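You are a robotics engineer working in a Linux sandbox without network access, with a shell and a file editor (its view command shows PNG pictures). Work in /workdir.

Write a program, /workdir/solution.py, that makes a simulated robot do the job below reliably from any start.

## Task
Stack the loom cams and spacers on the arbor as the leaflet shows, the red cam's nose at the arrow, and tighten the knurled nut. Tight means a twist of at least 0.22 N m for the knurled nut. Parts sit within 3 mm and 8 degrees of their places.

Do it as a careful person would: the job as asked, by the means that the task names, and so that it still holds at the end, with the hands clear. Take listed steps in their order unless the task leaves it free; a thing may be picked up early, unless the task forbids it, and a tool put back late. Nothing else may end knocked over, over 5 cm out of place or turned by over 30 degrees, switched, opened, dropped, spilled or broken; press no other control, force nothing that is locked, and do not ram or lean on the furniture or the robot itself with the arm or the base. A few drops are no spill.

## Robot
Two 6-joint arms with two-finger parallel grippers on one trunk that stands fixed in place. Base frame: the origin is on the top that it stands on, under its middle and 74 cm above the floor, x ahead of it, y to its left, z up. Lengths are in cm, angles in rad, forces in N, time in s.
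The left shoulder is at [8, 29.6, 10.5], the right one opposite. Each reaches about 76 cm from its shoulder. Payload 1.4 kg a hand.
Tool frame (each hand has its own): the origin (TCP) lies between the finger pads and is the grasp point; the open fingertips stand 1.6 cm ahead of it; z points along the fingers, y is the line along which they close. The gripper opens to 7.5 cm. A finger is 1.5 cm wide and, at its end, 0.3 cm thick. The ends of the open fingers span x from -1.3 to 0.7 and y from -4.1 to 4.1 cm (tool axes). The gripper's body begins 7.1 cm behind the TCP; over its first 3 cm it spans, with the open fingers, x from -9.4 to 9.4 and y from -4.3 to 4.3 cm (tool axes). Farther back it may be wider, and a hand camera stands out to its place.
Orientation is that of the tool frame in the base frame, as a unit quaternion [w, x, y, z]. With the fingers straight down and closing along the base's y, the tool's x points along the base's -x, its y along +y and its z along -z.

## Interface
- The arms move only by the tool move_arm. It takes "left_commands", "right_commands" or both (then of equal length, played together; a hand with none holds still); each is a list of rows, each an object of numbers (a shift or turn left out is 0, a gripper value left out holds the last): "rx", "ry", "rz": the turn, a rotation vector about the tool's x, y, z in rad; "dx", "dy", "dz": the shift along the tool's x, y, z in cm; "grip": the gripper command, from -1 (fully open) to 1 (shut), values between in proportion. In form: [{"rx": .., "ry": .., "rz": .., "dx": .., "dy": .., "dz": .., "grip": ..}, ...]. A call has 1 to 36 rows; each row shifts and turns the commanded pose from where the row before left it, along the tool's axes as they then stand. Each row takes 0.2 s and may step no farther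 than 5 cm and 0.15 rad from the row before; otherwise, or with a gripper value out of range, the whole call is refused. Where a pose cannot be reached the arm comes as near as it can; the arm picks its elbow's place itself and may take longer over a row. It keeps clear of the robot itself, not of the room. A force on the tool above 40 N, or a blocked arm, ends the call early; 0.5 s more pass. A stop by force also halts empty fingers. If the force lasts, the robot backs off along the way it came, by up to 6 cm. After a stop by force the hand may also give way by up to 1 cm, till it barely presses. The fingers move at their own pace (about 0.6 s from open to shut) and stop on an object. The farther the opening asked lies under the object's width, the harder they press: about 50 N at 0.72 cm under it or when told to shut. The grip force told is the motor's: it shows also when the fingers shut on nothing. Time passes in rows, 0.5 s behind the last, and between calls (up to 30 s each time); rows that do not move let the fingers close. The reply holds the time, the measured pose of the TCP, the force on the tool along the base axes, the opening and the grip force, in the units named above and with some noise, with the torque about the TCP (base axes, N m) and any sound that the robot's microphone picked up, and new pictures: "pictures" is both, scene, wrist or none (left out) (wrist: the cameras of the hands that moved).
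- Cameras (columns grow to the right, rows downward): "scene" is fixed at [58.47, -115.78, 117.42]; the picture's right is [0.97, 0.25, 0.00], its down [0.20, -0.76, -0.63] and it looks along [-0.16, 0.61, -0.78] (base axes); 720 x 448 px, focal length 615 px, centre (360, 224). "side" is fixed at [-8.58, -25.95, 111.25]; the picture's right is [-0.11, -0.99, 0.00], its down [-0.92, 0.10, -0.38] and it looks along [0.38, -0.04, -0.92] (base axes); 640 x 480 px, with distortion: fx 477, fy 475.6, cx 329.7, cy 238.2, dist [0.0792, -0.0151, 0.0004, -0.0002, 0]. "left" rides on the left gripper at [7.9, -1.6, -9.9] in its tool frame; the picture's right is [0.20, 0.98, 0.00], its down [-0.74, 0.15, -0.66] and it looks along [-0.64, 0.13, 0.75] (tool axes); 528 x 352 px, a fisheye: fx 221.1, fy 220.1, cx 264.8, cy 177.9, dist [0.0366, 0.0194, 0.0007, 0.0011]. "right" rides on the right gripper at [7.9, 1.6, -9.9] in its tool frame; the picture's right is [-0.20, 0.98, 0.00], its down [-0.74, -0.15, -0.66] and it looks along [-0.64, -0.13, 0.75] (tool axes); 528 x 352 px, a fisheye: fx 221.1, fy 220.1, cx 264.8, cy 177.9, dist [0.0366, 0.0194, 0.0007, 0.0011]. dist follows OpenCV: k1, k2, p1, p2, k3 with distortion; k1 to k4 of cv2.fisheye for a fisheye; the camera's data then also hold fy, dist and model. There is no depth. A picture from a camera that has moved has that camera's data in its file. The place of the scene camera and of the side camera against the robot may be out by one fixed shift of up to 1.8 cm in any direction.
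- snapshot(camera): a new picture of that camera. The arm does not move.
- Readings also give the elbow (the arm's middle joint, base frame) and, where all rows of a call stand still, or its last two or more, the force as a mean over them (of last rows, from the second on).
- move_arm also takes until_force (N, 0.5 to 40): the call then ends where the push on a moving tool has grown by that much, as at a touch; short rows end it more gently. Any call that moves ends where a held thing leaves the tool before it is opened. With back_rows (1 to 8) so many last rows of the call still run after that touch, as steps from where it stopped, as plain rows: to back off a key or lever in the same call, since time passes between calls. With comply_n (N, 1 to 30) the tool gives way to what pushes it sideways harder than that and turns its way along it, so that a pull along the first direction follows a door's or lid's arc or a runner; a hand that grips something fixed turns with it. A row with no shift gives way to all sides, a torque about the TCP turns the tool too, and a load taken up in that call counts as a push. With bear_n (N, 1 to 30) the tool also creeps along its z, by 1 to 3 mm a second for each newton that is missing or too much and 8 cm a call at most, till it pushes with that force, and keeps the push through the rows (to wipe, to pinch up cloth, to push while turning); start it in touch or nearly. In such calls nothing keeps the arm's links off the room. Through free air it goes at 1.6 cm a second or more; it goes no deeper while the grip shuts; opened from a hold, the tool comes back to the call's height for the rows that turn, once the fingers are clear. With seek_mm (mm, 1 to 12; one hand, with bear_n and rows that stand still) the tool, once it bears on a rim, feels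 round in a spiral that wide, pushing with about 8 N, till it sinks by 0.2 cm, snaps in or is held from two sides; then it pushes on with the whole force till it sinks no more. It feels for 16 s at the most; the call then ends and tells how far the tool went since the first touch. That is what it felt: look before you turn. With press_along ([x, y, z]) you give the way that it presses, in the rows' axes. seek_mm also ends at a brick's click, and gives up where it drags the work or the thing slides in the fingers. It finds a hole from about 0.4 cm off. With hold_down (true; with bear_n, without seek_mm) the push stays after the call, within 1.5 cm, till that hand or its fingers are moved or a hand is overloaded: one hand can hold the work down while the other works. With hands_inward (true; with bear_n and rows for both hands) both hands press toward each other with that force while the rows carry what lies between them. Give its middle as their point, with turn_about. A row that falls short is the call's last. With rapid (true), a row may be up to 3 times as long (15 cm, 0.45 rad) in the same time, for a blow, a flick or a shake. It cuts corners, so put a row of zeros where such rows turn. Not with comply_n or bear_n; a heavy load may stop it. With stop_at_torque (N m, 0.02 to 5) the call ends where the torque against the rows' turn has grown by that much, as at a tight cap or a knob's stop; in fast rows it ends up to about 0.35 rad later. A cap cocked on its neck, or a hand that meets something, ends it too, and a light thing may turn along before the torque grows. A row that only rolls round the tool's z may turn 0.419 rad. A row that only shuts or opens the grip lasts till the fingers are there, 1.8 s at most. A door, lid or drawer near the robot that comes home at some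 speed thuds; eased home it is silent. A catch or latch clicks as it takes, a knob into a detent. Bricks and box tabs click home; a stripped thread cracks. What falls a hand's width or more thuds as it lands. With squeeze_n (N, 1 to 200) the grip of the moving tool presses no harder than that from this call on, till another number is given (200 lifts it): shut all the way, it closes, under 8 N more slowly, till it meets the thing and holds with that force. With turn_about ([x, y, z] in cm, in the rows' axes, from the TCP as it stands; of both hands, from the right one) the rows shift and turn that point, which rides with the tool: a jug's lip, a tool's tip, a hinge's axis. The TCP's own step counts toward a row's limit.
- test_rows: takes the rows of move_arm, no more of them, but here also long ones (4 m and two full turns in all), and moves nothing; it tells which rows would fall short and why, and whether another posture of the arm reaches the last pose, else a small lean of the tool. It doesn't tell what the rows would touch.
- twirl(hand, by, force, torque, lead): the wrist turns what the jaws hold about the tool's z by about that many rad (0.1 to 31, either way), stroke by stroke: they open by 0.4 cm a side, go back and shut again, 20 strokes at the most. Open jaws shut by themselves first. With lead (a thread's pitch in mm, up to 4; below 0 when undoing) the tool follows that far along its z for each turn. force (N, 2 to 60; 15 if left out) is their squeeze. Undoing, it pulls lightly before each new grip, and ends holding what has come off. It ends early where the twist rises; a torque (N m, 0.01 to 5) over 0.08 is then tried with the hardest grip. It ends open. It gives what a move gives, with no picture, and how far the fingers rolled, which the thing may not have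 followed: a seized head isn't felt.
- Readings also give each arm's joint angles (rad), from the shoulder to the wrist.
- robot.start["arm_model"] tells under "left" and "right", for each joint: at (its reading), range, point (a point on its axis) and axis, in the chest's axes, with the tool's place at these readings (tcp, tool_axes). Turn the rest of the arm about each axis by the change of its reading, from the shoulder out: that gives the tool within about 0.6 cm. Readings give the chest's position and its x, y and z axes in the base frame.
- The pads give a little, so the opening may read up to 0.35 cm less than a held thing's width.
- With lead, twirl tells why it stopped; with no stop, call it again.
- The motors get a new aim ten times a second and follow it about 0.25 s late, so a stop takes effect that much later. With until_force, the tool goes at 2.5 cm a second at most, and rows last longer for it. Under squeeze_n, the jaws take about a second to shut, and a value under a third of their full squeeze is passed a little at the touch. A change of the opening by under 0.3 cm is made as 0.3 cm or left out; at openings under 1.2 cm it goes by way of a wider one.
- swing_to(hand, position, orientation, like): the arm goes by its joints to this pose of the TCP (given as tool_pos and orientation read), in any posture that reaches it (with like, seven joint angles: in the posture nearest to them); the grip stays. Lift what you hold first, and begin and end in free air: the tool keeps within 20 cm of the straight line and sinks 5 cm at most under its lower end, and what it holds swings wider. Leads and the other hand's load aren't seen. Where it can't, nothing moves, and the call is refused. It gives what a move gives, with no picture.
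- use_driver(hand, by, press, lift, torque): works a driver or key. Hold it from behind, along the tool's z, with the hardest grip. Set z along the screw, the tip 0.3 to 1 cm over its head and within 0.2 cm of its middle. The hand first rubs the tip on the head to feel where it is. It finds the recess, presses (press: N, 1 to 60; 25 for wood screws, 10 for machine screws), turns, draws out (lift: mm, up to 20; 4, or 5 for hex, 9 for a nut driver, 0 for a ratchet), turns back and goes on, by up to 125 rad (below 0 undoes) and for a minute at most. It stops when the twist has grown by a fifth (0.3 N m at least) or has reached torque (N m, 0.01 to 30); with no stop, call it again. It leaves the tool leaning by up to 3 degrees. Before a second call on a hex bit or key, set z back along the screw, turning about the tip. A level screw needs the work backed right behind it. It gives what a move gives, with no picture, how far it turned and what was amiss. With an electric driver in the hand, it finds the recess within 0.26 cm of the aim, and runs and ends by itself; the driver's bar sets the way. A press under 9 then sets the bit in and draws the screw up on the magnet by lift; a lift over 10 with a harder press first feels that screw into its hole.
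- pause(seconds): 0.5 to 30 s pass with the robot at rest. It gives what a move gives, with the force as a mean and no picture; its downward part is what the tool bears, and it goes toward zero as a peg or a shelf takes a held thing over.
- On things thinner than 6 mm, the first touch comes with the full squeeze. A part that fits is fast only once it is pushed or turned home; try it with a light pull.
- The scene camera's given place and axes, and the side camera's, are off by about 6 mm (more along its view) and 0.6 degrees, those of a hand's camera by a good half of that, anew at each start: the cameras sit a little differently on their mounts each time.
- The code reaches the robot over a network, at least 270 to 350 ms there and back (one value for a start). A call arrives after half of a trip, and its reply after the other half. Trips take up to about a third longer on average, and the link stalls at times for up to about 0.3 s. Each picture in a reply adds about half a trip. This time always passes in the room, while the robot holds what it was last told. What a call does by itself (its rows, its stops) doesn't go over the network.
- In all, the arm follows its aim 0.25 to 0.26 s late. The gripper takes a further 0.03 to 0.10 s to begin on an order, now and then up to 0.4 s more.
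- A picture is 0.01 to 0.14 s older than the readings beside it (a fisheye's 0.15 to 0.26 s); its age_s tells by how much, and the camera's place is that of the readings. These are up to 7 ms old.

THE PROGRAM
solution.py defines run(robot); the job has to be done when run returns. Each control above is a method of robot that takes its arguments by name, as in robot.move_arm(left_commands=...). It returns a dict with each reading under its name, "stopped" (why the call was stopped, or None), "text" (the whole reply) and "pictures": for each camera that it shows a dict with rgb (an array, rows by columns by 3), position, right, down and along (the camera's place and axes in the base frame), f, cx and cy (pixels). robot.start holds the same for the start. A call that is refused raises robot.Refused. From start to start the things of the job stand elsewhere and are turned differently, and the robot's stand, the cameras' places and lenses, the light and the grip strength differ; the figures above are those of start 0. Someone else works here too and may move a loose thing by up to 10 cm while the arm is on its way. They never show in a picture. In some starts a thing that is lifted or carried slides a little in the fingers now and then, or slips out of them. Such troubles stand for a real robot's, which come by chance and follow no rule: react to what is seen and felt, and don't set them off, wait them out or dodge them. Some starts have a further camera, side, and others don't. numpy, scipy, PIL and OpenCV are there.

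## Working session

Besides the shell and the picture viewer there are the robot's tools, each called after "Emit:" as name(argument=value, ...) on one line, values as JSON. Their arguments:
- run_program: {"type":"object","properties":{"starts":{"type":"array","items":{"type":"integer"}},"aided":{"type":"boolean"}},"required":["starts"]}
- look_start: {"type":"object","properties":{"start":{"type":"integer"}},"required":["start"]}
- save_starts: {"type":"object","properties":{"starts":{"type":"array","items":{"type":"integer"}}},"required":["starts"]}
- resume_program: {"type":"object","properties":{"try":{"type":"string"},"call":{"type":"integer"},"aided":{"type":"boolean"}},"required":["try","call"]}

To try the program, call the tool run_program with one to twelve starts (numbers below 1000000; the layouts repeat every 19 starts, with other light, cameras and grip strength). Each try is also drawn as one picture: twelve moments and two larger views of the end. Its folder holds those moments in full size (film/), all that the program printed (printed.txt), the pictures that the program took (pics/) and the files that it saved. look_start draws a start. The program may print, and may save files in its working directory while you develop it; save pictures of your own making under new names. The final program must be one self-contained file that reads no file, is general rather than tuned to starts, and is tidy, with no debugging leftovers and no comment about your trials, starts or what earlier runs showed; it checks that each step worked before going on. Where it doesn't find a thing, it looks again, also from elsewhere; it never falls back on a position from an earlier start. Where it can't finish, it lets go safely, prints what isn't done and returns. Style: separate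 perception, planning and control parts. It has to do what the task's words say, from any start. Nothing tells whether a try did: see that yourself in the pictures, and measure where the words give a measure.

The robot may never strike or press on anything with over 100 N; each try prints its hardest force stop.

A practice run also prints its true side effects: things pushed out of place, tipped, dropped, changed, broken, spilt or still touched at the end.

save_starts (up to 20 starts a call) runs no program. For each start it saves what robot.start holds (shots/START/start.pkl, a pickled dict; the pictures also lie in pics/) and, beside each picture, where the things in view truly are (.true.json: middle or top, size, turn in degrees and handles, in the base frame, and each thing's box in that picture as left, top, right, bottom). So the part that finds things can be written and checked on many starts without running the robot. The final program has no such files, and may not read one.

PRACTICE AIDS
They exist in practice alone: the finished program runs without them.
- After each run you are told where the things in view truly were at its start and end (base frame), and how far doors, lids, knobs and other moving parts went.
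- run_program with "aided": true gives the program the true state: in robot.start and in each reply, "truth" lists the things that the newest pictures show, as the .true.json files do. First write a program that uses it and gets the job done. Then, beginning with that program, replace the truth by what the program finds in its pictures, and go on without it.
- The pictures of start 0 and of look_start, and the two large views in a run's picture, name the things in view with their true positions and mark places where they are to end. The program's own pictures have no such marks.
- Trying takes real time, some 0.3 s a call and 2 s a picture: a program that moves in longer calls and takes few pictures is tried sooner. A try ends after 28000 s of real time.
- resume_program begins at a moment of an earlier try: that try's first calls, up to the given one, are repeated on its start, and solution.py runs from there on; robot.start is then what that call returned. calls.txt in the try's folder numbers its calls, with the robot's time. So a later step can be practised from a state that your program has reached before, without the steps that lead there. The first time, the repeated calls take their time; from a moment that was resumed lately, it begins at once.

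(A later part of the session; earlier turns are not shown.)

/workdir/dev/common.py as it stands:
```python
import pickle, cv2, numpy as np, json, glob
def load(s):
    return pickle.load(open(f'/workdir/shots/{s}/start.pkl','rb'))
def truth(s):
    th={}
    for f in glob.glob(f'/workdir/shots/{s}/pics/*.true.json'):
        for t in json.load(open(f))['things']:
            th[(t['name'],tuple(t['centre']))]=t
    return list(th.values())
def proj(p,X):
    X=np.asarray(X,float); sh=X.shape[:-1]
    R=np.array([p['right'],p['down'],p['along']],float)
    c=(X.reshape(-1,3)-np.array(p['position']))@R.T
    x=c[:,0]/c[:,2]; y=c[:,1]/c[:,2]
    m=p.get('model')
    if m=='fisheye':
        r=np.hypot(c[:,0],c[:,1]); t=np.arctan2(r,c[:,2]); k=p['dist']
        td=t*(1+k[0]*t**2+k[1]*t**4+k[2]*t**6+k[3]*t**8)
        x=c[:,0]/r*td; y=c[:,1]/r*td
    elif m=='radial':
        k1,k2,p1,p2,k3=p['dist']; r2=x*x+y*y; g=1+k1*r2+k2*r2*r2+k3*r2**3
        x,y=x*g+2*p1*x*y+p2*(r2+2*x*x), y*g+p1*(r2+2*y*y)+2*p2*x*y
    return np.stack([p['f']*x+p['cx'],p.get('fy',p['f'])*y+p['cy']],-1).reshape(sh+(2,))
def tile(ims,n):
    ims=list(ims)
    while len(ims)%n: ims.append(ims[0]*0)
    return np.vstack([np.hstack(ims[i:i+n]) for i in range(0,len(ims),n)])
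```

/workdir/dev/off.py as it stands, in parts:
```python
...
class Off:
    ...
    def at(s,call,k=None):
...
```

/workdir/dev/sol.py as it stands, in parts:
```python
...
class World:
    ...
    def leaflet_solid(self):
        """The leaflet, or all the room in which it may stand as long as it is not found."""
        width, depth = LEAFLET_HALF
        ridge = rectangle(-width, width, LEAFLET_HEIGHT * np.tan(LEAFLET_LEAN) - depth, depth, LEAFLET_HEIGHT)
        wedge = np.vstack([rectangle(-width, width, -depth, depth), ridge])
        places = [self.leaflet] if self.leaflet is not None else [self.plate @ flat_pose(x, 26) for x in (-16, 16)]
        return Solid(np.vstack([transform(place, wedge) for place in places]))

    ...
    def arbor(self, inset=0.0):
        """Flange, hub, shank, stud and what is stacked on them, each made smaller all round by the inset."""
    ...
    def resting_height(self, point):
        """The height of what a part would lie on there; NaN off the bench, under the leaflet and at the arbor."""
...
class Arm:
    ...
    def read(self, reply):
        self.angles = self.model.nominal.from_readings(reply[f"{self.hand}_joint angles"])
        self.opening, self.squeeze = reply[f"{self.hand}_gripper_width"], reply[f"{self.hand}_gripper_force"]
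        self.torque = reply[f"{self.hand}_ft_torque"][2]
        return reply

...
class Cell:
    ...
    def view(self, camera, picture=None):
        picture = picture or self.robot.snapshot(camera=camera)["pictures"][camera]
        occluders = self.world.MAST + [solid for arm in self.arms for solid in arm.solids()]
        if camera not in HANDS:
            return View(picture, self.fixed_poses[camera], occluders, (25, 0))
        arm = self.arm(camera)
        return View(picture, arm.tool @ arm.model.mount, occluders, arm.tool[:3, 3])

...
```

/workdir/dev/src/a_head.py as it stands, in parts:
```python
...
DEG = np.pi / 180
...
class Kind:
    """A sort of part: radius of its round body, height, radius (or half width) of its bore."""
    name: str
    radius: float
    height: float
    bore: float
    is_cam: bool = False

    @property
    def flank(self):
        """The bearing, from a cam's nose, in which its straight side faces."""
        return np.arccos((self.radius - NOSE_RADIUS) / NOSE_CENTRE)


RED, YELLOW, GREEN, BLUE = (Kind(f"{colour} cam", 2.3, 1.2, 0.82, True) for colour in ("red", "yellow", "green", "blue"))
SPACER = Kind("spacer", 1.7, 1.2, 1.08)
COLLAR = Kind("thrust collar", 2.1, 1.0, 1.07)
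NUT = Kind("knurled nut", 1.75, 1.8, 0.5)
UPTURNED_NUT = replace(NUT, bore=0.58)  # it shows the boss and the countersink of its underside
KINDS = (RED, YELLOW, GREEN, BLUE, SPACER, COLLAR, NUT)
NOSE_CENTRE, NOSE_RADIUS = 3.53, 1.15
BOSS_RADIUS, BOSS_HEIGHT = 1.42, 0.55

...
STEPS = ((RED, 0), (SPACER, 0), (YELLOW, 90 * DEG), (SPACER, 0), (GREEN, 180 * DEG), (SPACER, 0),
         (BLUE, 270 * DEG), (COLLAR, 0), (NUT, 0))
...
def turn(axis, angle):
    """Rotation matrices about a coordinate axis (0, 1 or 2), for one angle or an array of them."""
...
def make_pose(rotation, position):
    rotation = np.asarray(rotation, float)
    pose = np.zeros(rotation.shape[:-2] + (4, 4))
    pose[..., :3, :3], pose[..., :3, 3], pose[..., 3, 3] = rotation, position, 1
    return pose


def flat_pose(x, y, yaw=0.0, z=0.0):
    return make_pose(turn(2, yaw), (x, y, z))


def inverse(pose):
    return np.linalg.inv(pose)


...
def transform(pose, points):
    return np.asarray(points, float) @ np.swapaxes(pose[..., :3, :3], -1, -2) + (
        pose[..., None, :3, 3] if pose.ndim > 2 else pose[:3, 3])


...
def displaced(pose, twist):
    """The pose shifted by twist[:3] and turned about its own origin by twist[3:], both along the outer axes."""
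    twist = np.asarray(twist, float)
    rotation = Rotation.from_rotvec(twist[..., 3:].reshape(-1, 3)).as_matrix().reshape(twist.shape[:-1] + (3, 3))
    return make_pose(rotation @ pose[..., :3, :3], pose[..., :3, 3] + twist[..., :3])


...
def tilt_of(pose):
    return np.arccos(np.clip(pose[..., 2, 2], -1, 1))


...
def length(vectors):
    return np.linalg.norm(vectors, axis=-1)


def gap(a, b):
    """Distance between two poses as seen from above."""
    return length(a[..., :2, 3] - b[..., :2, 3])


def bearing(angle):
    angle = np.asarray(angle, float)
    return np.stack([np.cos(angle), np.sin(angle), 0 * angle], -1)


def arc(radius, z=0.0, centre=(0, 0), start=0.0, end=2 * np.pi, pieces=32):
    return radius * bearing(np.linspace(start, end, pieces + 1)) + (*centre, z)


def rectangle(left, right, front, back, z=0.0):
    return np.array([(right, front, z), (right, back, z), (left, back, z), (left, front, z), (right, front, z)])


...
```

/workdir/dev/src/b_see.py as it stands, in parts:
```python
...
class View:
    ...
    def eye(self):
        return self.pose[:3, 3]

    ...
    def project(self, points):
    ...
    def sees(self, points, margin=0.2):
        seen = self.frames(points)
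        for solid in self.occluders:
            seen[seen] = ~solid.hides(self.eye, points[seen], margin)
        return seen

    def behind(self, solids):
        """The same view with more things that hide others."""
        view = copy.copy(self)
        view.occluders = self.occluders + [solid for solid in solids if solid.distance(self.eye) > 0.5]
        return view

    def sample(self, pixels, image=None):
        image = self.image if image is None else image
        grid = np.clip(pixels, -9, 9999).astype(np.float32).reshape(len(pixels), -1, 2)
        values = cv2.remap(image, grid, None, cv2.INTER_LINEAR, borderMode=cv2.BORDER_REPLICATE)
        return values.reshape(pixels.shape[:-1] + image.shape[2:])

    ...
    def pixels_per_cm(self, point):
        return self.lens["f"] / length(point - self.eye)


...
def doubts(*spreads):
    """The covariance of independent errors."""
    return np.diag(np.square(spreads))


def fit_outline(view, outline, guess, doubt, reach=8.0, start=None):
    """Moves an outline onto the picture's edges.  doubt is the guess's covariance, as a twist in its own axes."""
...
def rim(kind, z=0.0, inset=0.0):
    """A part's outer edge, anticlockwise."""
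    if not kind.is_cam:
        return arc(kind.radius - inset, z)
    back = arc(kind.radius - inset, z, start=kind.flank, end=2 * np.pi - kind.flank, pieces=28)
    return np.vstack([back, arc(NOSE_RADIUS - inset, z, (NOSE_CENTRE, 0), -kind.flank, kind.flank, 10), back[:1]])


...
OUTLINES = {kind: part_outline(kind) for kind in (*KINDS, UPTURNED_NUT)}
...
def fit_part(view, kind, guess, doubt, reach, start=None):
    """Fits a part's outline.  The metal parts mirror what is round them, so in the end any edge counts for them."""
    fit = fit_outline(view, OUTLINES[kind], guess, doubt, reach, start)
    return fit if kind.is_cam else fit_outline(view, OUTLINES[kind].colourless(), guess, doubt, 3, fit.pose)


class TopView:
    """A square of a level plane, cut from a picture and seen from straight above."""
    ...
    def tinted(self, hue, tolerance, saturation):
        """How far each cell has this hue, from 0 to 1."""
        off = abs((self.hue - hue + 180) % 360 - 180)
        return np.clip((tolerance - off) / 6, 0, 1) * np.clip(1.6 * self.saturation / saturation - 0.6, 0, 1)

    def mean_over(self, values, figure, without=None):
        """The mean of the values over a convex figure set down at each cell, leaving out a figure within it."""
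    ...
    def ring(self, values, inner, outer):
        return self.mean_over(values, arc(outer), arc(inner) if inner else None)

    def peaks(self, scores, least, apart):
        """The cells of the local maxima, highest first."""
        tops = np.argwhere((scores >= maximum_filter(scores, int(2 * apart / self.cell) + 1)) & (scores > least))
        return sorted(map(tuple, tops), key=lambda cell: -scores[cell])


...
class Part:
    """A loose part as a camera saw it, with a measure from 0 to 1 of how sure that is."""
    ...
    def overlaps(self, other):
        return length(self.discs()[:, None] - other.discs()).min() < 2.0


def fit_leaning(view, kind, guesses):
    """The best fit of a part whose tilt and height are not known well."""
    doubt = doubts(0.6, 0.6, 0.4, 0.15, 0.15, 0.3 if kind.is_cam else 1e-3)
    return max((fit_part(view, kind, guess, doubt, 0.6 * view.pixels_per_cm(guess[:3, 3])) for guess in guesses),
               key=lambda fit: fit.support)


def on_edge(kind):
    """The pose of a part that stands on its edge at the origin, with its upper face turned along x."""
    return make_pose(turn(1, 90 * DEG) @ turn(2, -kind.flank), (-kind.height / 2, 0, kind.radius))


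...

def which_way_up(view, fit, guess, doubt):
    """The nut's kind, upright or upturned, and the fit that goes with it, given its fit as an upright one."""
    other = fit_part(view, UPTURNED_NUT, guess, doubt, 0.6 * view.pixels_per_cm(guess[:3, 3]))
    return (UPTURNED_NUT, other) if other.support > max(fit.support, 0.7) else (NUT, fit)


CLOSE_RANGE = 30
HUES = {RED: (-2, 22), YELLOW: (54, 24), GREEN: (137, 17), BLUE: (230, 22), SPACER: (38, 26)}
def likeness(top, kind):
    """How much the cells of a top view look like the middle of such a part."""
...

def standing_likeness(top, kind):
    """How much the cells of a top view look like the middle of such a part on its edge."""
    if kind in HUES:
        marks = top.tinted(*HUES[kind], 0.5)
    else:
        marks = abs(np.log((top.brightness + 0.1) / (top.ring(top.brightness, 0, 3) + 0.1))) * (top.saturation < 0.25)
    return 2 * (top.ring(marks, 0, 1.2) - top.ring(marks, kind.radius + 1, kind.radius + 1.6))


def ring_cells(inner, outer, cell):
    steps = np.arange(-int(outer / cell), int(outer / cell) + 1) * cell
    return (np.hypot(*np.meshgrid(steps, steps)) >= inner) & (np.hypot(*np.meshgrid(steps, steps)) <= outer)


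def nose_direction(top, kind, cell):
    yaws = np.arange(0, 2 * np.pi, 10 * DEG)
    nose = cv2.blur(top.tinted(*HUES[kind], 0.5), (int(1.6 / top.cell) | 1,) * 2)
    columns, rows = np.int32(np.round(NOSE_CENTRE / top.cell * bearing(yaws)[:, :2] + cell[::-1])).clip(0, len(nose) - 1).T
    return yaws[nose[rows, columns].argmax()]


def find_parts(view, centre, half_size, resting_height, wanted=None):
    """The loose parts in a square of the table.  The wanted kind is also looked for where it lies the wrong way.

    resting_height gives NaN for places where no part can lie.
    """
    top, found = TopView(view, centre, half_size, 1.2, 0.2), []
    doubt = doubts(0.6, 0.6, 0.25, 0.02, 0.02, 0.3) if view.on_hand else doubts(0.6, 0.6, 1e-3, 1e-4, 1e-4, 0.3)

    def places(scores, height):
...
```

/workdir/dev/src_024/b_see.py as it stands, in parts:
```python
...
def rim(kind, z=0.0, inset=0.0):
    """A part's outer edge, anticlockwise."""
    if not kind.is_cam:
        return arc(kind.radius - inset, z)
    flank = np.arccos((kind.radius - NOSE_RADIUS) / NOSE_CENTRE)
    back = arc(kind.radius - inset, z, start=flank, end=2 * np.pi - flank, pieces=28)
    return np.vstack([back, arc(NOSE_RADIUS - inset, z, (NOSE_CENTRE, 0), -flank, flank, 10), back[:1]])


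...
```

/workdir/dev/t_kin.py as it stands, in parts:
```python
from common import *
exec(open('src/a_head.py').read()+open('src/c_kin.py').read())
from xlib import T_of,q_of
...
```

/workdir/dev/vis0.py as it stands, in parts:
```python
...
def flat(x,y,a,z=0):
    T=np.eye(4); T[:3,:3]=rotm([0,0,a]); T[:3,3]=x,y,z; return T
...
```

View /workdir/v/a.png

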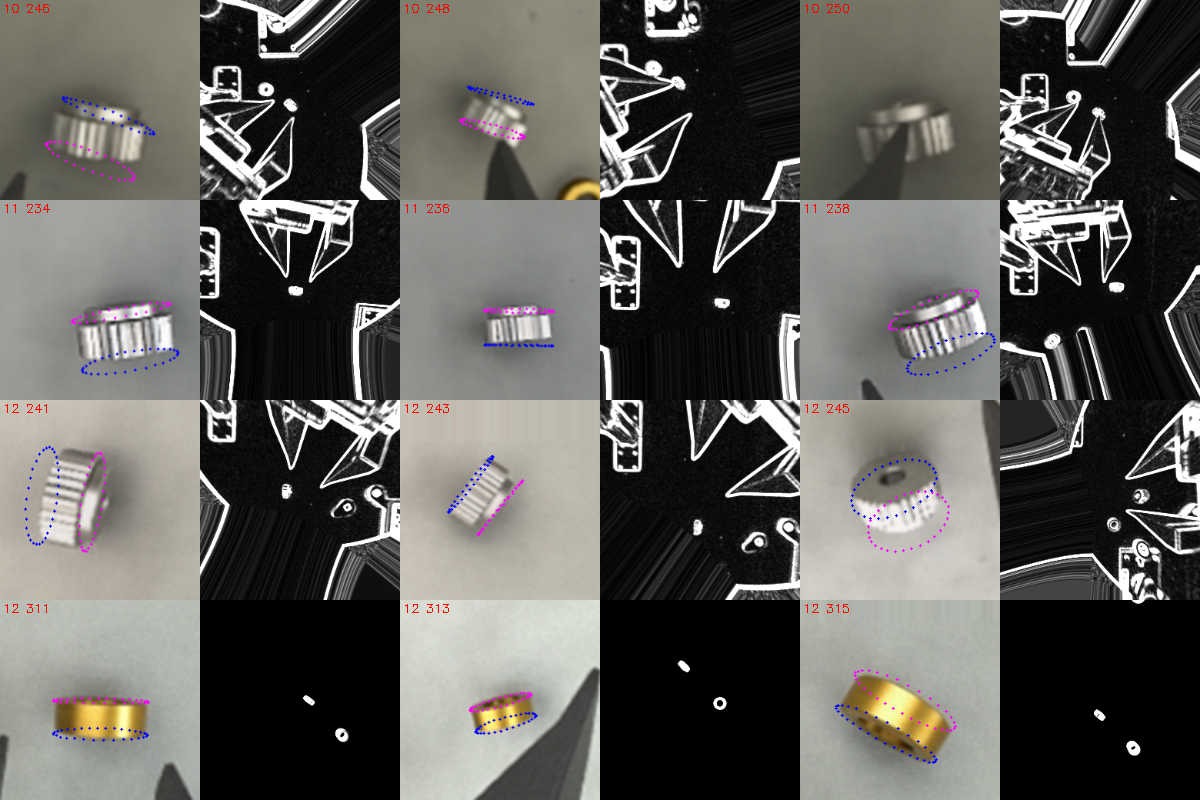

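```bash
cd /workdir/dev; export OMP_NUM_THREADS=1 OPENBLAS_NUM_THREADS=1; python - <<'E'
p='src/b_see.py'; s=open(p).read()
a=s.index("def on_edge(kind):"); b=s.index("def which_way_up(")
s=s[:a]+s[b:]
a=s.index("def standing_likeness("); b=s.index("def ring_cells(")
s=s[:a]+s[b:]
a=s.index("def find_parts(")
s=s[:a]+'''def find_standing(view, top, kind, resting_height):
    """Parts of this kind that stand on their edges: lone oblong patches of its colour, or of the nut's knurl."""
    if kind is NUT:
        grey = view.image.mean(2) ** (1 / view.GAMMA) + 0.1
        ripple = cv2.blur(abs(cv2.blur(grey, (2, 2)) / cv2.blur(grey, (6, 6)) - 1), (3, 3))
        marks = np.minimum(view.sample(view.project(top.points), ripple) / 0.06, 1)
    else:
        marks = np.clip(2.5 - 4 * top.brightness, 0, 1) if kind is COLLAR else top.tinted(*HUES[kind], 0.5)
    scores = top.ring(marks, 0, 1.2) - 2 * top.ring(marks, kind.radius + 0.8, kind.radius + 1.6)
    spins = turn(2, np.arange(0, 180, 10) * DEG)
    filled = np.array([top.mean_over(marks, rectangle(-0.6, 0.6, -2.2, 2.2) @ spin.T) for spin in spins])
    on_edge = make_pose(turn(1, 90 * DEG) @ turn(2, 90 * DEG), (-kind.height / 2, 0, kind.radius))
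    for cell, place in places_of(view, top, top.peaks(scores, 0.45, 2.5), kind.radius, resting_height):
        ray = view.eye - place[:3, 3]
        if length(ray) < CLOSE_RANGE:
            pose = place @ make_pose(spins[filled[:, cell[0], cell[1]].argmax()], (0, 0, 0)) @ on_edge
            yield Part(kind, pose, 0.3 + 0.15 * scores[cell], ray[2] > 0.88 * length(ray))


def places_of(view, top, cells, height, resting_height):
    """Those cells that may show a part's point at this height, each with the place on the bench under that point."""
    for cell in cells:
        ray, z = top.points[cell] - view.eye, resting_height(top.points[cell])
        middle = view.eye + ray * (z + height - view.eye[2]) / ray[2]
        if not np.isnan(z) and -ray[2] > 0.3 * length(ray) and view.sees(middle[None])[0]:
            yield cell, flat_pose(*middle[:2], 0, z)


def fit_fallen(view, kind, fit, guess, doubt):
    """The kind and fit of a part that may lie upturned or lean on something, given its fit as one that lies flat."""
    if kind is NUT:
        kind, fit = which_way_up(view, fit, guess, doubt)
    support = fit_part(view, kind, guess, doubt, 3, fit.pose).support
    if support < 0.75:
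        leans = np.c_[np.tile((0, 0, 0.7), (6, 1)), 25 * DEG * bearing(np.arange(0, 360, 60) * DEG)]
        leaning = fit_leaning(view, kind, displaced(guess, leans))
        if leaning.support > max(support + 0.15, 0.75):
            return kind, leaning
    return kind, fit


def find_parts(view, centre, half_size, resting_height, fallen=None):
    """The loose parts in a square of the table.

    resting_height gives NaN for places where no part can lie.  Parts of the fallen kind may lie any way up.
    """
    top, found = TopView(view, centre, half_size, 1.2, 0.2), []
    doubt = doubts(0.6, 0.6, 0.25, 0.02, 0.02, 0.3) if view.on_hand else doubts(0.6, 0.6, 1e-3, 1e-4, 1e-4, 0.3)
    for kind in KINDS:
        scores = likeness(top, kind)
        for cell, place in itertools.islice(places_of(view, top, top.peaks(scores, 0.15, 1.5), kind.height, resting_height), 6):
            guess = place @ flat_pose(0, 0, nose_direction(top, kind, cell) if kind.is_cam else 0)
            close = view.on_hand and length(place[:3, 3] - view.eye) < CLOSE_RANGE
            seen_as, fit = kind, fit_outline(view, OUTLINES[kind], guess, doubt, 0.6 * view.pixels_per_cm(place[:3, 3]))
            if close and kind is fallen:
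                seen_as, fit = fit_fallen(view, kind, fit, guess, doubt)
            found.append(Part(seen_as, fit.pose, min(scores[cell], 1) * fit.support * fit.in_sight ** 0.5, close))
    if fallen and view.on_hand:
        found += find_standing(view, top, fallen, resting_height)
    kept = []
    for part in sorted(found, key=lambda part: -part.certainty * (1.5 if part.kind.is_cam else 1)):
        if part.certainty > 0.2 and not any(part.overlaps(other) for other in kept):
            kept.append(part)
    return kept
'''
s=s.replace('''    back = arc(kind.radius - inset, z, start=kind.flank, end=2 * np.pi - kind.flank, pieces=28)
    return np.vstack([back, arc(NOSE_RADIUS - inset, z, (NOSE_CENTRE, 0), -kind.flank, kind.flank, 10), back[:1]])
''','''    flank = np.arccos((kind.radius - NOSE_RADIUS) / NOSE_CENTRE)
    back = arc(kind.radius - inset, z, start=flank, end=2 * np.pi - flank, pieces=28)
    return np.vstack([back, arc(NOSE_RADIUS - inset, z, (NOSE_CENTRE, 0), -flank, flank, 10), back[:1]])
''')
open(p,'w').write(s)
p='src/a_head.py'; s=open(p).read()
a=s.index("\n    @property\n    def flank"); b=s.index("\n\nRED, YELLOW")
s=s[:a]+s[b:]
s=s.replace("BOSS_RADIUS, BOSS_HEIGHT = 1.42, 0.55","BOSS_RADIUS = 1.42")
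open(p,'w').write(s)
E
sed -n 22,48p src/a_head.py; python build.py; python t_odd1.py | grep -E 'nut|spacer'; cat > t_odd3.py <<'E'
from off import *
import time
# false alarms: ordinary close looks, every kind taken as fallen
n=0; out=[]
for run in ('022_start1','022_start4','022_start5','022_start16','022_start6','022_start9'):
    O=Off(run); W=O.J.world
    calls=[int(l.split()[0]) for l in O.lines if ' plan ' in l]
    for k,c in enumerate(calls):
        v=O.at(c)
        if not v.on_hand: continue
        v=v.behind(W.arbor()[2:]+([W.leaflet_solid()] if W.leaflet is not None else []))
        for kind in {STEPS[len(W.stack)][0],NUT,COLLAR}:
            n+=1
            for q in find_parts(v,v.eye,26,W.resting_height,kind):
                if (q.askew or q.kind is UPTURNED_NUT) and q.certainty>.35: print(run,c,q.kind.name,q.kind.bore,round(tilt_of(q.pose)/DEG),round(q.certainty,2),q.seen_closely,transform(inverse(W.plate),q.pose[:3,3]),q.pose[:2,3])
print(n)
E
python t_odd3.py
```

```text
DEG = np.pi / 180
HANDS = ("left", "right")


@dataclass(frozen=True)
class Kind:
    """A sort of part: radius of its round body, height, radius (or half width) of its bore."""
    name: str
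    radius: float
    height: float
    bore: float
    is_cam: bool = False


RED, YELLOW, GREEN, BLUE = (Kind(f"{colour} cam", 2.3, 1.2, 0.82, True) for colour in ("red", "yellow", "green", "blue"))
SPACER = Kind("spacer", 1.7, 1.2, 1.08)
COLLAR = Kind("thrust collar", 2.1, 1.0, 1.07)
NUT = Kind("knurled nut", 1.75, 1.8, 0.5)
UPTURNED_NUT = replace(NUT, bore=0.58)  # it shows the boss and the countersink of its underside
KINDS = (RED, YELLOW, GREEN, BLUE, SPACER, COLLAR, NUT)
NOSE_CENTRE, NOSE_RADIUS = 3.53, 1.15
BOSS_RADIUS = 1.42

# The leaflet's steps from the bottom up, with each cam's nose counted anticlockwise from the arrow.
STEPS = ((RED, 0), (SPACER, 0), (YELLOW, 90 * DEG), (SPACER, 0), (GREEN, 180 * DEG), (SPACER, 0),
         (BLUE, 270 * DEG), (COLLAR, 0), (NUT, 0))

024_start10 246 knurled nut 0.3 [('knu', 90, np.float32(0.43))] others [('knu', 90, np.float32(0.38))]
024_start10 248 knurled nut 0.3 [('knu', 90, np.float32(0.4))] others []
024_start10 250 knurled nut 0.5 [] others [('knu', 90, np.float32(0.37))]
024_start11 234 knurled nut 0.3 [('knu', 90, np.float32(0.43))] others []
024_start11 236 knurled nut 0.3 [('knu', 90, np.float32(0.43))] others []
024_start11 238 knurled nut 0.3 [('knu', 90, np.float32(0.43))] others []
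024_start12 241 knurled nut 0.4 [('knu', 90, np.float32(0.42))] others []
024_start12 243 knurled nut 0.4 [('knu', 90, np.float32(0.42))] others []
024_start12 245 knurled nut 0.8 [('knu', 90, np.float32(0.39))] others []
024_start12 311 spacer 0.8 [('spa', 90, np.float32(0.41))] others []
024_start12 313 spacer 0.5 [('spa', 90, np.float32(0.43))] others []
024_start12 315 spacer 0.5 [('spa', 90, np.float32(0.42))] others []
022_start1 44 thrust collar 1.07 90 0.37 False [-17.37 -17.39   2.1 ] [10.99 26.28]
022_start1 90 knurled nut 0.5 90 0.41 False [-31.93  16.12   1.75] [44.97 40.09]
022_start1 128 knurled nut 0.5 90 0.37 False [30.83 14.17  1.75] [ 41.56 -22.6 ]
022_start1 170 thrust collar 1.07 90 0.4 True [-32.81  17.21   2.1 ] [46.06 40.98]
022_start1 170 knurled nut 0.5 90 0.37 True [-31.93  17.84   1.75] [46.67 40.09]
022_start1 170 spacer 1.08 90 0.38 True [-32.27  15.96   1.7 ] [44.79 40.48]
022_start1 203 thrust collar 1.07 90 0.39 False [-9.73 -4.23  2.1 ] [24.11 18.41]
022_start1 203 thrust collar 1.07 90 0.37 True [-23.95 -17.85   2.1 ] [10.82 32.93]
022_start1 387 knurled nut 0.5 31 0.63 True [18.83 -3.89  0.27] [ 23.82 -10.16]
022_start4 29 knurled nut 0.5 90 0.39 False [-7.18 -2.02  3.15] [19.81 11.15]
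022_start4 73 thrust collar 1.07 90 0.39 True [ 19.79 -16.55   2.1 ] [  5.33 -16.  ]
022_start4 73 knurled nut 0.5 90 0.38 True [ 20.2  -16.8    1.75] [  5.08 -16.42]
022_start4 73 spacer 1.08 90 0.38 True [ 20.22 -17.65   1.7 ] [  4.23 -16.44]
022_start4 115 thrust collar 1.07 90 0.45 False [16.35 13.09  2.1 ] [ 34.93 -12.32]
022_start4 115 thrust collar 1.07 90 0.39 False [10.94  2.38  2.1 ] [24.19 -6.95]
022_start4 189 thrust collar 1.07 90 0.41 False [-28.41 -11.11   2.1 ] [10.5  32.28]
022_start4 231 knurled nut 0.5 90 0.38 False [ 1.5  -6.79  3.15] [14.9   2.37]
022_start4 231 knurled nut 0.5 90 0.37 False [ 7.17 -5.99  3.15] [15.72 -3.3 ]
022_start4 297 knurled nut 0.5 90 0.37 False [-5.75 -2.15  3.15] [19.52  9.62]
022_start4 309 knurled nut 0.5 90 0.38 False [ 7.16 -4.05  3.15] [17.67 -3.29]
022_start5 29 knurled nut 0.5 90 0.37 False [-8.76 -2.59  3.15] [24.04 12.62]
022_start5 88 thrust collar 1.07 90 0.38 False [-9.58 -1.73  2.1 ] [24.95 13.57]
022_start5 88 thrust collar 1.07 90 0.38 False [-9.57  3.95  2.1 ] [30.63 13.57]
022_start5 111 thrust collar 1.07 90 0.38 False [-19.87  31.29   2.1 ] [57.95 23.88]
022_start5 111 thrust collar 1.07 90 0.37 True [-22.52  10.56   2.1 ] [37.22 26.52]
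022_start5 111 knurled nut 0.5 90 0.37 True [-22.34  11.06   1.75] [37.71 26.33]
022_start5 111 spacer 1.08 90 0.38 True [-23.24  10.69   1.7 ] [37.35 27.24]
022_start5 151 thrust collar 1.07 90 0.38 False [ 32.93 -14.92   2.1 ] [ 11.81 -28.9 ]
022_start5 240 thrust collar 1.07 90 0.39 False [-9.44 -2.69  2.1 ] [23.97 13.55]
022_start5 338 thrust collar 1.07 90 0.39 False [5.23 2.06 3.5 ] [28.75 -1.11]
022_start5 370 thrust collar 1.07 15 0.59 True [ 20.24 -13.86   0.45] [ 12.84 -16.15]
022_start5 409 thrust collar 1.07 90 0.41 False [5.86 3.57 3.5 ] [30.23 -1.8 ]
022_start5 409 knurled nut 0.5 15 0.74 True [16.7  16.87 -0.05] [ 43.54 -12.64]
022_start16 44 thrust collar 1.07 90 0.37 False [-17.37 -17.39   2.1 ] [10.99 26.28]
022_start16 90 knurled nut 0.5 90 0.41 False [-31.93  16.12   1.75] [44.97 40.09]
022_start16 128 knurled nut 0.5 90 0.37 False [30.83 14.17  1.75] [ 41.56 -22.6 ]
022_start16 170 thrust collar 1.07 90 0.4 True [-32.81  17.21   2.1 ] [46.06 40.98]
022_start16 170 knurled nut 0.5 90 0.37 True [-31.93  17.84   1.75] [46.67 40.09]
022_start16 170 spacer 1.08 90 0.38 True [-32.27  15.96   1.7 ] [44.79 40.48]
022_start16 203 thrust collar 1.07 90 0.39 False [-9.73 -4.23  2.1 ] [24.11 18.41]
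022_start16 203 thrust collar 1.07 90 0.37 True [-23.95 -17.85   2.1 ] [10.82 32.93]
022_start16 387 knurled nut 0.5 31 0.63 True [18.83 -3.89  0.27] [ 23.82 -10.16]
022_start6 24 thrust collar 1.07 90 0.4 True [-24.88  12.14   2.1 ] [58.44 31.69]
022_start6 24 thrust collar 1.07 90 0.39 False [ 2.32 12.69  2.1 ] [39.47 12.19]
022_start6 24 knurled nut 0.5 90 0.38 False [5.66 5.24 3.15] [31.86 15.15]
022_start6 24 knurled nut 0.5 90 0.37 True [-8.5   5.45  3.15] [42.08 24.94]
022_start6 67 thrust collar 1.07 90 0.41 True [  5.78 -17.47   2.1 ] [15.81 31.34]
022_start6 67 knurled nut 0.5 90 0.4 False [-5.74  1.45  3.15] [37.29 25.94]
022_start6 67 knurled nut 0.5 90 0.39 True [  5.47 -17.23   1.75] [16.2  31.39]
022_start6 67 knurled nut 0.5 90 0.37 False [7.63 2.7  3.15] [28.64 15.66]
022_start6 67 spacer 1.08 90 0.38 True [  5.37 -17.95   1.7 ] [15.77 31.97]
022_start6 79 thrust collar 1.07 90 0.37 False [-4.56 -5.73  2.1 ] [31.38 30.26]
022_start6 79 knurled nut 0.5 90 0.4 False [-5.71  1.99  3.15] [37.61 25.56]
022_start6 79 knurled nut 0.5 90 0.37 False [-5.65 -4.78  3.15] [32.83 30.35]
022_start6 116 thrust collar 1.07 90 0.38 False [40.68  3.2   2.1 ] [ 5.36 -7.84]
022_start6 131 knurled nut 0.5 90 0.38 False [24.52  2.3   1.75] [16.22  4.14]
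022_start6 131 knurled nut 0.5 90 0.37 False [9.59 3.9  3.15] [27.98 13.47]
022_start6 174 thrust collar 1.07 90 0.41 True [-9.17 -9.04  2.1 ] [32.32 35.84]
022_start6 174 knurled nut 0.5 90 0.39 True [-9.2  -8.5   1.75] [32.73 35.48]
022_start6 174 knurled nut 0.5 90 0.37 False [ 6.45 -5.75  3.15] [23.49 22.54]
022_start6 174 spacer 1.08 90 0.38 True [-9.18 -9.35  1.7 ] [32.11 36.06]
022_start6 209 thrust collar 1.07 90 0.39 False [-9.47  2.02  2.1 ] [40.29 28.16]
022_start6 209 thrust collar 1.07 90 0.38 False [-9.42 -4.14  2.1 ] [35.93 32.52]
022_start6 209 knurled nut 0.5 90 0.37 False [-8.19  3.54  1.75] [40.44 26.19]
022_start6 249 knurled nut 0.5 90 0.37 False [-9.19 -1.87  3.15] [37.36 30.74]
022_start6 293 knurled nut 0.5 90 0.39 False [ 6.99 -2.06  3.15] [25.69 19.54]
022_start6 322 thrust collar 1.07 14 0.63 True [42.29  5.24  0.55] [  5.43 -10.41]
022_start6 365 thrust collar 1.07 90 0.38 False [ 18.64 -14.97   2.1 ] [ 8.27 20.57]
022_start6 365 knurled nut 0.5 90 0.37 False [10.05 -4.24  1.75] [21.91 18.87]
022_start9 29 knurled nut 0.5 90 0.39 False [-5.76 -2.2   3.15] [23.87 15.21]
022_start9 65 thrust collar 1.07 90 0.38 True [ 18.64 -19.38   2.1 ] [ 7.46 -9.69]
022_start9 65 knurled nut 0.5 90 0.37 True [ 18.21 -19.99   1.75] [ 6.84 -9.27]
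022_start9 65 spacer 1.08 90 0.38 True [ 18.95 -18.35   1.7 ] [ 8.5  -9.96]
022_start9 103 thrust collar 1.07 90 0.4 False [35.54  7.76  2.1 ] [ 35.06 -25.69]
022_start9 144 thrust collar 1.07 90 0.4 False [-16.23   3.66   2.1 ] [29.43 25.93]
022_start9 144 knurled nut 0.5 90 0.4 False [-14.69   3.02   1.75] [28.84 24.38]
022_start9 175 thrust collar 1.07 90 0.4 False [-9.76 -4.39  2.1 ] [21.57 19.27]
022_start9 207 thrust collar 1.07 90 0.41 True [-2.99  2.27  3.5 ] [28.42 12.7 ]
022_start9 239 thrust collar 1.07 90 0.41 False [ 11.4  -19.55   2.1 ] [ 7.03 -2.35]
022_start9 272 knurled nut 0.5 90 0.37 False [-5.73  2.15  3.15] [28.2  15.45]
022_start9 332 thrust collar 1.07 90 0.41 False [5.53 2.19 3.5 ] [28.61  4.21]
181
```

```bash
cd /workdir/dev; export OMP_NUM_THREADS=1 OPENBLAS_NUM_THREADS=1; cat > t_odd4.py <<'E'
from off import *
import collections
def feats(view,top,kind,W):
    if kind is NUT:
        grey = view.image.mean(2) ** (1 / view.GAMMA) + 0.1
        ripple = cv2.blur(abs(cv2.blur(grey, (2, 2)) / cv2.blur(grey, (6, 6)) - 1), (3, 3))
        marks = np.minimum(view.sample(view.project(top.points), ripple) / 0.06, 1)*np.clip(2-top.saturation/.2,0,1)
    else: marks=top.tinted(*HUES[kind], 0.5)
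    sc = top.ring(marks, 0, 1.2) - 2 * top.ring(marks, kind.radius + 0.8, kind.radius + 1.6)
    F=np.array([top.mean_over(marks, rectangle(-0.6, 0.6, -2.2, 2.2) @ s.T) for s in turn(2, np.arange(0, 180, 10) * DEG)])
    for cell,pl in places_of(view,top,top.peaks(sc,.45,2.5),kind.radius,W.resting_height):
        ray=view.eye-pl[:3,3]
        if length(ray)<30: yield pl,np.array([sc[cell],F[:,cell[0],cell[1]].max(),np.ptp(F[:,cell[0],cell[1]]),ray[2]/length(ray),length(ray)])
cert=collections.defaultdict(list)
for run in ('024_start10','024_start11','024_start12','022_start1','022_start4','022_start5','022_start6','022_start9'):
    O=Off(run); W=O.J.world
    for l in O.lines:
        if ' plan ' not in l and ' odd ' not in l: continue
        c=int(l.split()[0]); v=O.at(c)
        if not v.on_hand: continue
        p=np.array([float(x) for x in l.split('[')[1].split(']')[0].split()]) if '[' in l else np.zeros(3)
        v=v.behind(W.arbor()[2:]+([W.leaflet_solid()] if W.leaflet is not None else [])); top=TopView(v,v.eye,26,1.2,.2); flat=find_parts(v,v.eye,26,W.resting_height)
        if ' plan ' in l:
            for q in flat:
                if length(q.pose[:2,3]-p[:2])<1: cert[q.kind.name].append(round(float(q.certainty),2))
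        for kind in (NUT,SPACER):
            for pl,f in feats(v,top,kind,W):
                near=[(q.kind.name[:3],round(float(q.certainty),2)) for q in flat if gap(q.pose,pl)<2.6]
                true=' odd ' in l and length(pl[:2,3]-p[:2])<3 and c>230
                if true or not any(x[1]>.3 for x in near): print('TRUE ' if true else 'false',run,c,kind.name[:3],f,near,transform(inverse(W.plate),pl[:3,3])[:2])
for k,v in cert.items(): print(k,sorted(v))
E
python t_odd4.py | sort | cut -c1-200
```

```text
TRUE  024_start10 246 knu [ 0.85  0.85  0.27  0.99 18.72] [] [-22.46   2.82]
TRUE  024_start10 248 knu [ 0.64  0.88  0.26  0.96 26.  ] [] [-22.17   2.89]
TRUE  024_start11 234 knu [ 0.89  0.88  0.29  0.99 18.41] [] [31.27  6.3 ]
TRUE  024_start11 236 knu [ 0.83  0.87  0.28  0.98 26.58] [] [31.47  5.87]
TRUE  024_start11 238 knu [ 0.87  0.9   0.27  0.96 19.29] [] [31.38  6.34]
TRUE  024_start12 241 knu [ 0.83  0.81  0.23  0.97 18.53] [] [24.01 -0.56]
TRUE  024_start12 243 knu [ 0.79  0.84  0.27  0.96 25.83] [] [24.55 -0.43]
TRUE  024_start12 245 knu [ 0.63  0.71  0.13  0.82 19.84] [] [23.8  -0.22]
TRUE  024_start12 311 spa [ 0.72  0.74  0.39  0.99 18.45] [] [-27.34  -8.54]
TRUE  024_start12 313 spa [ 0.84  0.79  0.38  0.93 27.01] [] [-27.28  -8.6 ]
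TRUE  024_start12 315 spa [ 0.83  0.75  0.35  0.97 16.75] [] [-27.43  -8.45]
blue cam [0.77, 0.79, 0.79, 0.81, 0.82]
false 022_start1 128 knu [ 0.46  0.82  0.28  0.71 25.76] [] [30.04 14.6 ]
false 022_start1 128 spa [ 0.66  0.85  0.25  0.97 18.98] [] [33.04 -6.06]
false 022_start1 90 spa [ 0.76  0.63  0.11  0.72 25.46] [('spa', 0.25)] [-32.35  16.43]
false 022_start4 115 spa [ 0.64  0.84  0.22  0.99 18.17] [] [29.93  3.6 ]
false 022_start4 231 knu [ 0.46  0.75  0.25  0.75 28.06] [] [ 5.57 -1.41]
false 022_start4 277 knu [ 0.54  0.66  0.21  0.82 21.36] [] [ 2.87 -3.15]
false 022_start4 29 knu [ 0.58  0.67  0.21  0.72 23.64] [] [-7.88 -2.59]
false 022_start4 309 knu [ 0.45  0.63  0.26  0.78 22.24] [] [ 2.76 -3.36]
false 022_start4 309 knu [ 0.48  0.68  0.23  0.86 20.22] [] [6.16 1.07]
false 022_start4 309 knu [ 0.56  0.59  0.09  0.77 22.67] [] [ 6.85 -3.2 ]
false 022_start5 111 spa [ 0.52  0.46  0.12  0.99 18.23] [('spa', 0.3)] [-23.81  10.9 ]
false 022_start5 151 spa [ 0.65  0.82  0.24  0.97 18.56] [] [29.3   2.09]
false 022_start5 29 spa [ 0.55  0.59  0.37  0.85 21.35] [] [-31.07   4.8 ]
false 022_start6 116 spa [ 0.65  0.84  0.23  0.99 18.39] [] [ 26.78 -10.26]
false 022_start6 131 knu [ 0.46  0.73  0.28  0.7  23.88] [] [8.99 3.15]
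false 022_start6 131 spa [ 0.66  0.82  0.24  0.97 18.52] [] [23.68 -5.82]
false 022_start6 174 knu [ 0.46  0.5   0.16  0.8  22.69] [] [ 5.94 -5.24]
false 022_start6 174 knu [ 0.55  0.69  0.16  0.71 25.61] [] [5.74 3.23]
false 022_start6 174 spa [ 0.53  0.46  0.08  0.99 19.69] [] [-9.12 -9.94]
false 022_start6 24 knu [ 0.52  0.66  0.16  0.62 27.64] [] [5.17 4.72]
false 022_start6 293 knu [ 0.53  0.55  0.11  0.76 23.52] [] [ 7.37 -2.87]
false 022_start6 293 knu [ 0.55  0.78  0.4   0.75 24.  ] [] [ 3.09 -3.16]
false 022_start6 67 knu [ 0.49  0.58  0.11  0.67 24.94] [] [7.   2.06]
false 022_start6 67 knu [ 0.69  0.68  0.11  0.62 26.8 ] [] [-6.38  2.08]
false 022_start6 67 spa [ 0.54  0.48  0.09  0.99 18.28] [] [  5.42 -18.55]
false 022_start6 79 knu [ 0.47  0.62  0.21  0.8  21.88] [] [-6.39 -5.3 ]
false 022_start6 79 knu [ 0.66  0.63  0.08  0.68 25.8 ] [] [-6.45  2.5 ]
false 022_start9 103 spa [ 0.65  0.81  0.24  0.98 18.72] [] [23.01  5.66]
false 022_start9 144 spa [ 0.65  0.62  0.18  0.68 26.86] [('spa', 0.22)] [-14.36   2.81]
false 022_start9 272 knu [ 0.49  0.76  0.23  0.67 26.01] [] [-6.5   2.63]
false 022_start9 29 knu [ 0.57  0.59  0.13  0.69 24.26] [] [-6.47 -2.94]
false 022_start9 65 spa [ 0.53  0.46  0.1   0.99 17.83] [('spa', 0.26)] [ 18.48 -18.72]
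false 024_start10 101 knu [ 0.56  0.78  0.24  0.88 29.13] [] [5.92 0.89]
false 024_start10 106 spa [ 0.66  0.85  0.23  0.97 18.91] [] [17.01 -9.18]
false 024_start10 128 knu [ 0.46  0.87  0.28  0.86 28.97] [] [ 1.47 -4.16]
false 024_start10 128 knu [ 0.5   0.57  0.16  0.97 25.95] [] [-7.95 -3.94]
false 024_start10 131 knu [ 0.5   0.52  0.12  0.75 19.71] [] [-2.68 -2.81]
false 024_start10 131 knu [ 0.51  0.49  0.1   0.72 20.56] [] [-6.69 -2.7 ]
false 024_start10 133 knu [ 0.55  0.95  0.39  0.81 20.47] [] [ 2.55 -3.73]
false 024_start10 133 knu [ 0.58  0.86  0.31  0.74 22.4 ] [] [-0.81 -3.79]
false 024_start10 152 knu [ 0.47  0.91  0.15  0.41 21.05] [] [ 4.35 -4.49]
false 024_start10 155 knu [ 0.64  0.7   0.22  0.9  26.15] [] [ 6.24 -0.91]
false 024_start10 158 knu [ 0.5   0.78  0.37  0.61 29.7 ] [] [ 2.87 12.5 ]
false 024_start10 180 knu [ 0.47  0.73  0.28  0.62 29.96] [] [-10.77 -10.94]
false 024_start10 180 knu [ 0.51  0.64  0.26  0.79 21.99] [] [ 2.44 -3.31]
false 024_start10 180 knu [ 0.53  0.53  0.11  0.77 22.56] [] [-6.81 -2.94]
false 024_start10 180 knu [ 0.66  0.7   0.17  0.79 21.78] [] [-2.55 -3.04]
false 024_start10 190 knu [ 0.49  0.51  0.14  0.83 18.92] [] [-7.1  -3.19]
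false 024_start10 214 knu [ 0.63  0.95  0.4   0.9  26.69] [] [ 1.81 -3.37]
false 024_start10 250 knu [ 0.45  0.84  0.3   0.71 23.35] [] [-4.32 -3.83]
false 024_start10 27 knu [ 0.48  0.73  0.29  0.6  29.78] [] [-11.02 -10.61]
false 024_start10 27 knu [ 0.57  0.92  0.29  0.75 21.96] [] [-1.76 -2.69]
false 024_start10 27 knu [ 0.59  0.59  0.13  0.74 22.38] [] [-7.06 -2.78]
false 024_start11 102 spa [ 0.67  0.81  0.24  0.97 18.46] [] [30.37 -0.97]
false 024_start11 124 knu [ 0.48  0.7   0.29  0.8  20.39] [] [ 2.66 -3.22]
false 024_start11 124 spa [ 0.65  0.82  0.22  0.94 18.89] [] [ 4.12 15.33]
false 024_start11 147 spa [ 0.82  0.83  0.22  0.77 22.95] [('spa', 0.2)] [ 3.8  15.13]
false 024_start11 149 knu [ 0.5   0.83  0.26  0.91 25.8 ] [] [ 2.39 -3.56]
false 024_start11 149 spa [ 0.62  0.83  0.22  0.95 26.11] [] [ 4.09 15.27]
false 024_start11 151 knu [ 0.47  0.75  0.14  0.59 28.45] [] [ 5.18 -4.14]
false 024_start11 171 knu [ 0.54  0.96  0.42  0.83 20.33] [] [-1.8  -3.34]
false 024_start11 171 spa [ 0.71  0.82  0.41  0.92 19.9 ] [('yel', 0.23)] [ 0.19 13.45]
false 024_start11 197 spa [ 0.65  0.82  0.21  0.82 22.83] [] [ 4.06 15.23]
false 024_start11 202 spa [ 0.6   0.82  0.18  0.96 27.24] [] [ 3.51 15.57]
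false 024_start11 204 knu [ 0.53  0.85  0.46  0.76 20.2 ] [] [ 2.12 -3.3 ]
false 024_start11 204 spa [ 0.65  0.83  0.23  0.94 17.9 ] [] [ 4.19 15.27]
false 024_start11 29 spa [ 0.97  0.75  0.22  0.6  29.48] [] [ -6.62 -11.09]
false 024_start11 65 knu [ 0.46  0.64  0.14  0.69 24.58] [] [-7.37  2.23]
false 024_start11 98 knu [ 0.49  0.72  0.21  0.85 27.71] [] [ 5.77 -0.78]
false 024_start12 108 knu [ 0.5   0.66  0.2   0.82 28.82] [] [-7.84 -3.27]
false 024_start12 112 spa [ 0.63  0.83  0.23  1.   18.35] [] [25.81 -0.87]
false 024_start12 131 knu [ 0.52  0.99  0.47  0.85 28.52] [] [-0.79 -3.74]
false 024_start12 131 knu [ 0.58  0.97  0.39  0.88 27.48] [] [ 1.97 -3.56]
false 024_start12 152 knu [ 0.68  0.92  0.39  0.88 19.02] [] [-1.76 -3.4 ]
false 024_start12 154 knu [ 0.45  0.88  0.29  0.82 28.43] [] [-2.33 -3.22]
false 024_start12 157 knu [ 0.55  0.94  0.37  0.8  20.9 ] [] [ 2.47 -3.47]
false 024_start12 179 knu [ 0.54  0.73  0.2   0.8  20.83] [] [-2.91 -3.1 ]
false 024_start12 186 knu [ 0.5   0.98  0.38  0.77 22.87] [] [-2.45 -3.13]
false 024_start12 241 spa [ 0.58  0.81  0.18  0.63 28.69] [] [21.24 25.47]
false 024_start12 30 knu [ 0.49  0.67  0.05  0.82 22.51] [('thr', 0.24)] [-7.13  9.39]
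green cam [0.79, 0.79, 0.79, 0.8, 0.8, 0.8, 0.8, 0.81]
knurled nut [0.38, 0.41, 0.46, 0.47, 0.53, 0.53, 0.6, 0.6, 0.61]
red cam [0.8, 0.8, 0.8, 0.81, 0.81, 0.81, 0.82, 0.82, 0.84]
spacer [0.26, 0.3, 0.35, 0.37, 0.37, 0.38, 0.41, 0.45, 0.46, 0.48, 0.53, 0.54, 0.55, 0.55, 0.6, 0.61, 0.66, 0.76, 0.77, 0.86, 0.88, 0.89]
thrust collar [0.41, 0.41, 0.43, 0.48, 0.51, 0.56, 0.56, 0.59]
yellow cam [0.78, 0.79, 0.8, 0.8, 0.8, 0.81, 0.81, 0.83, 0.84]
```

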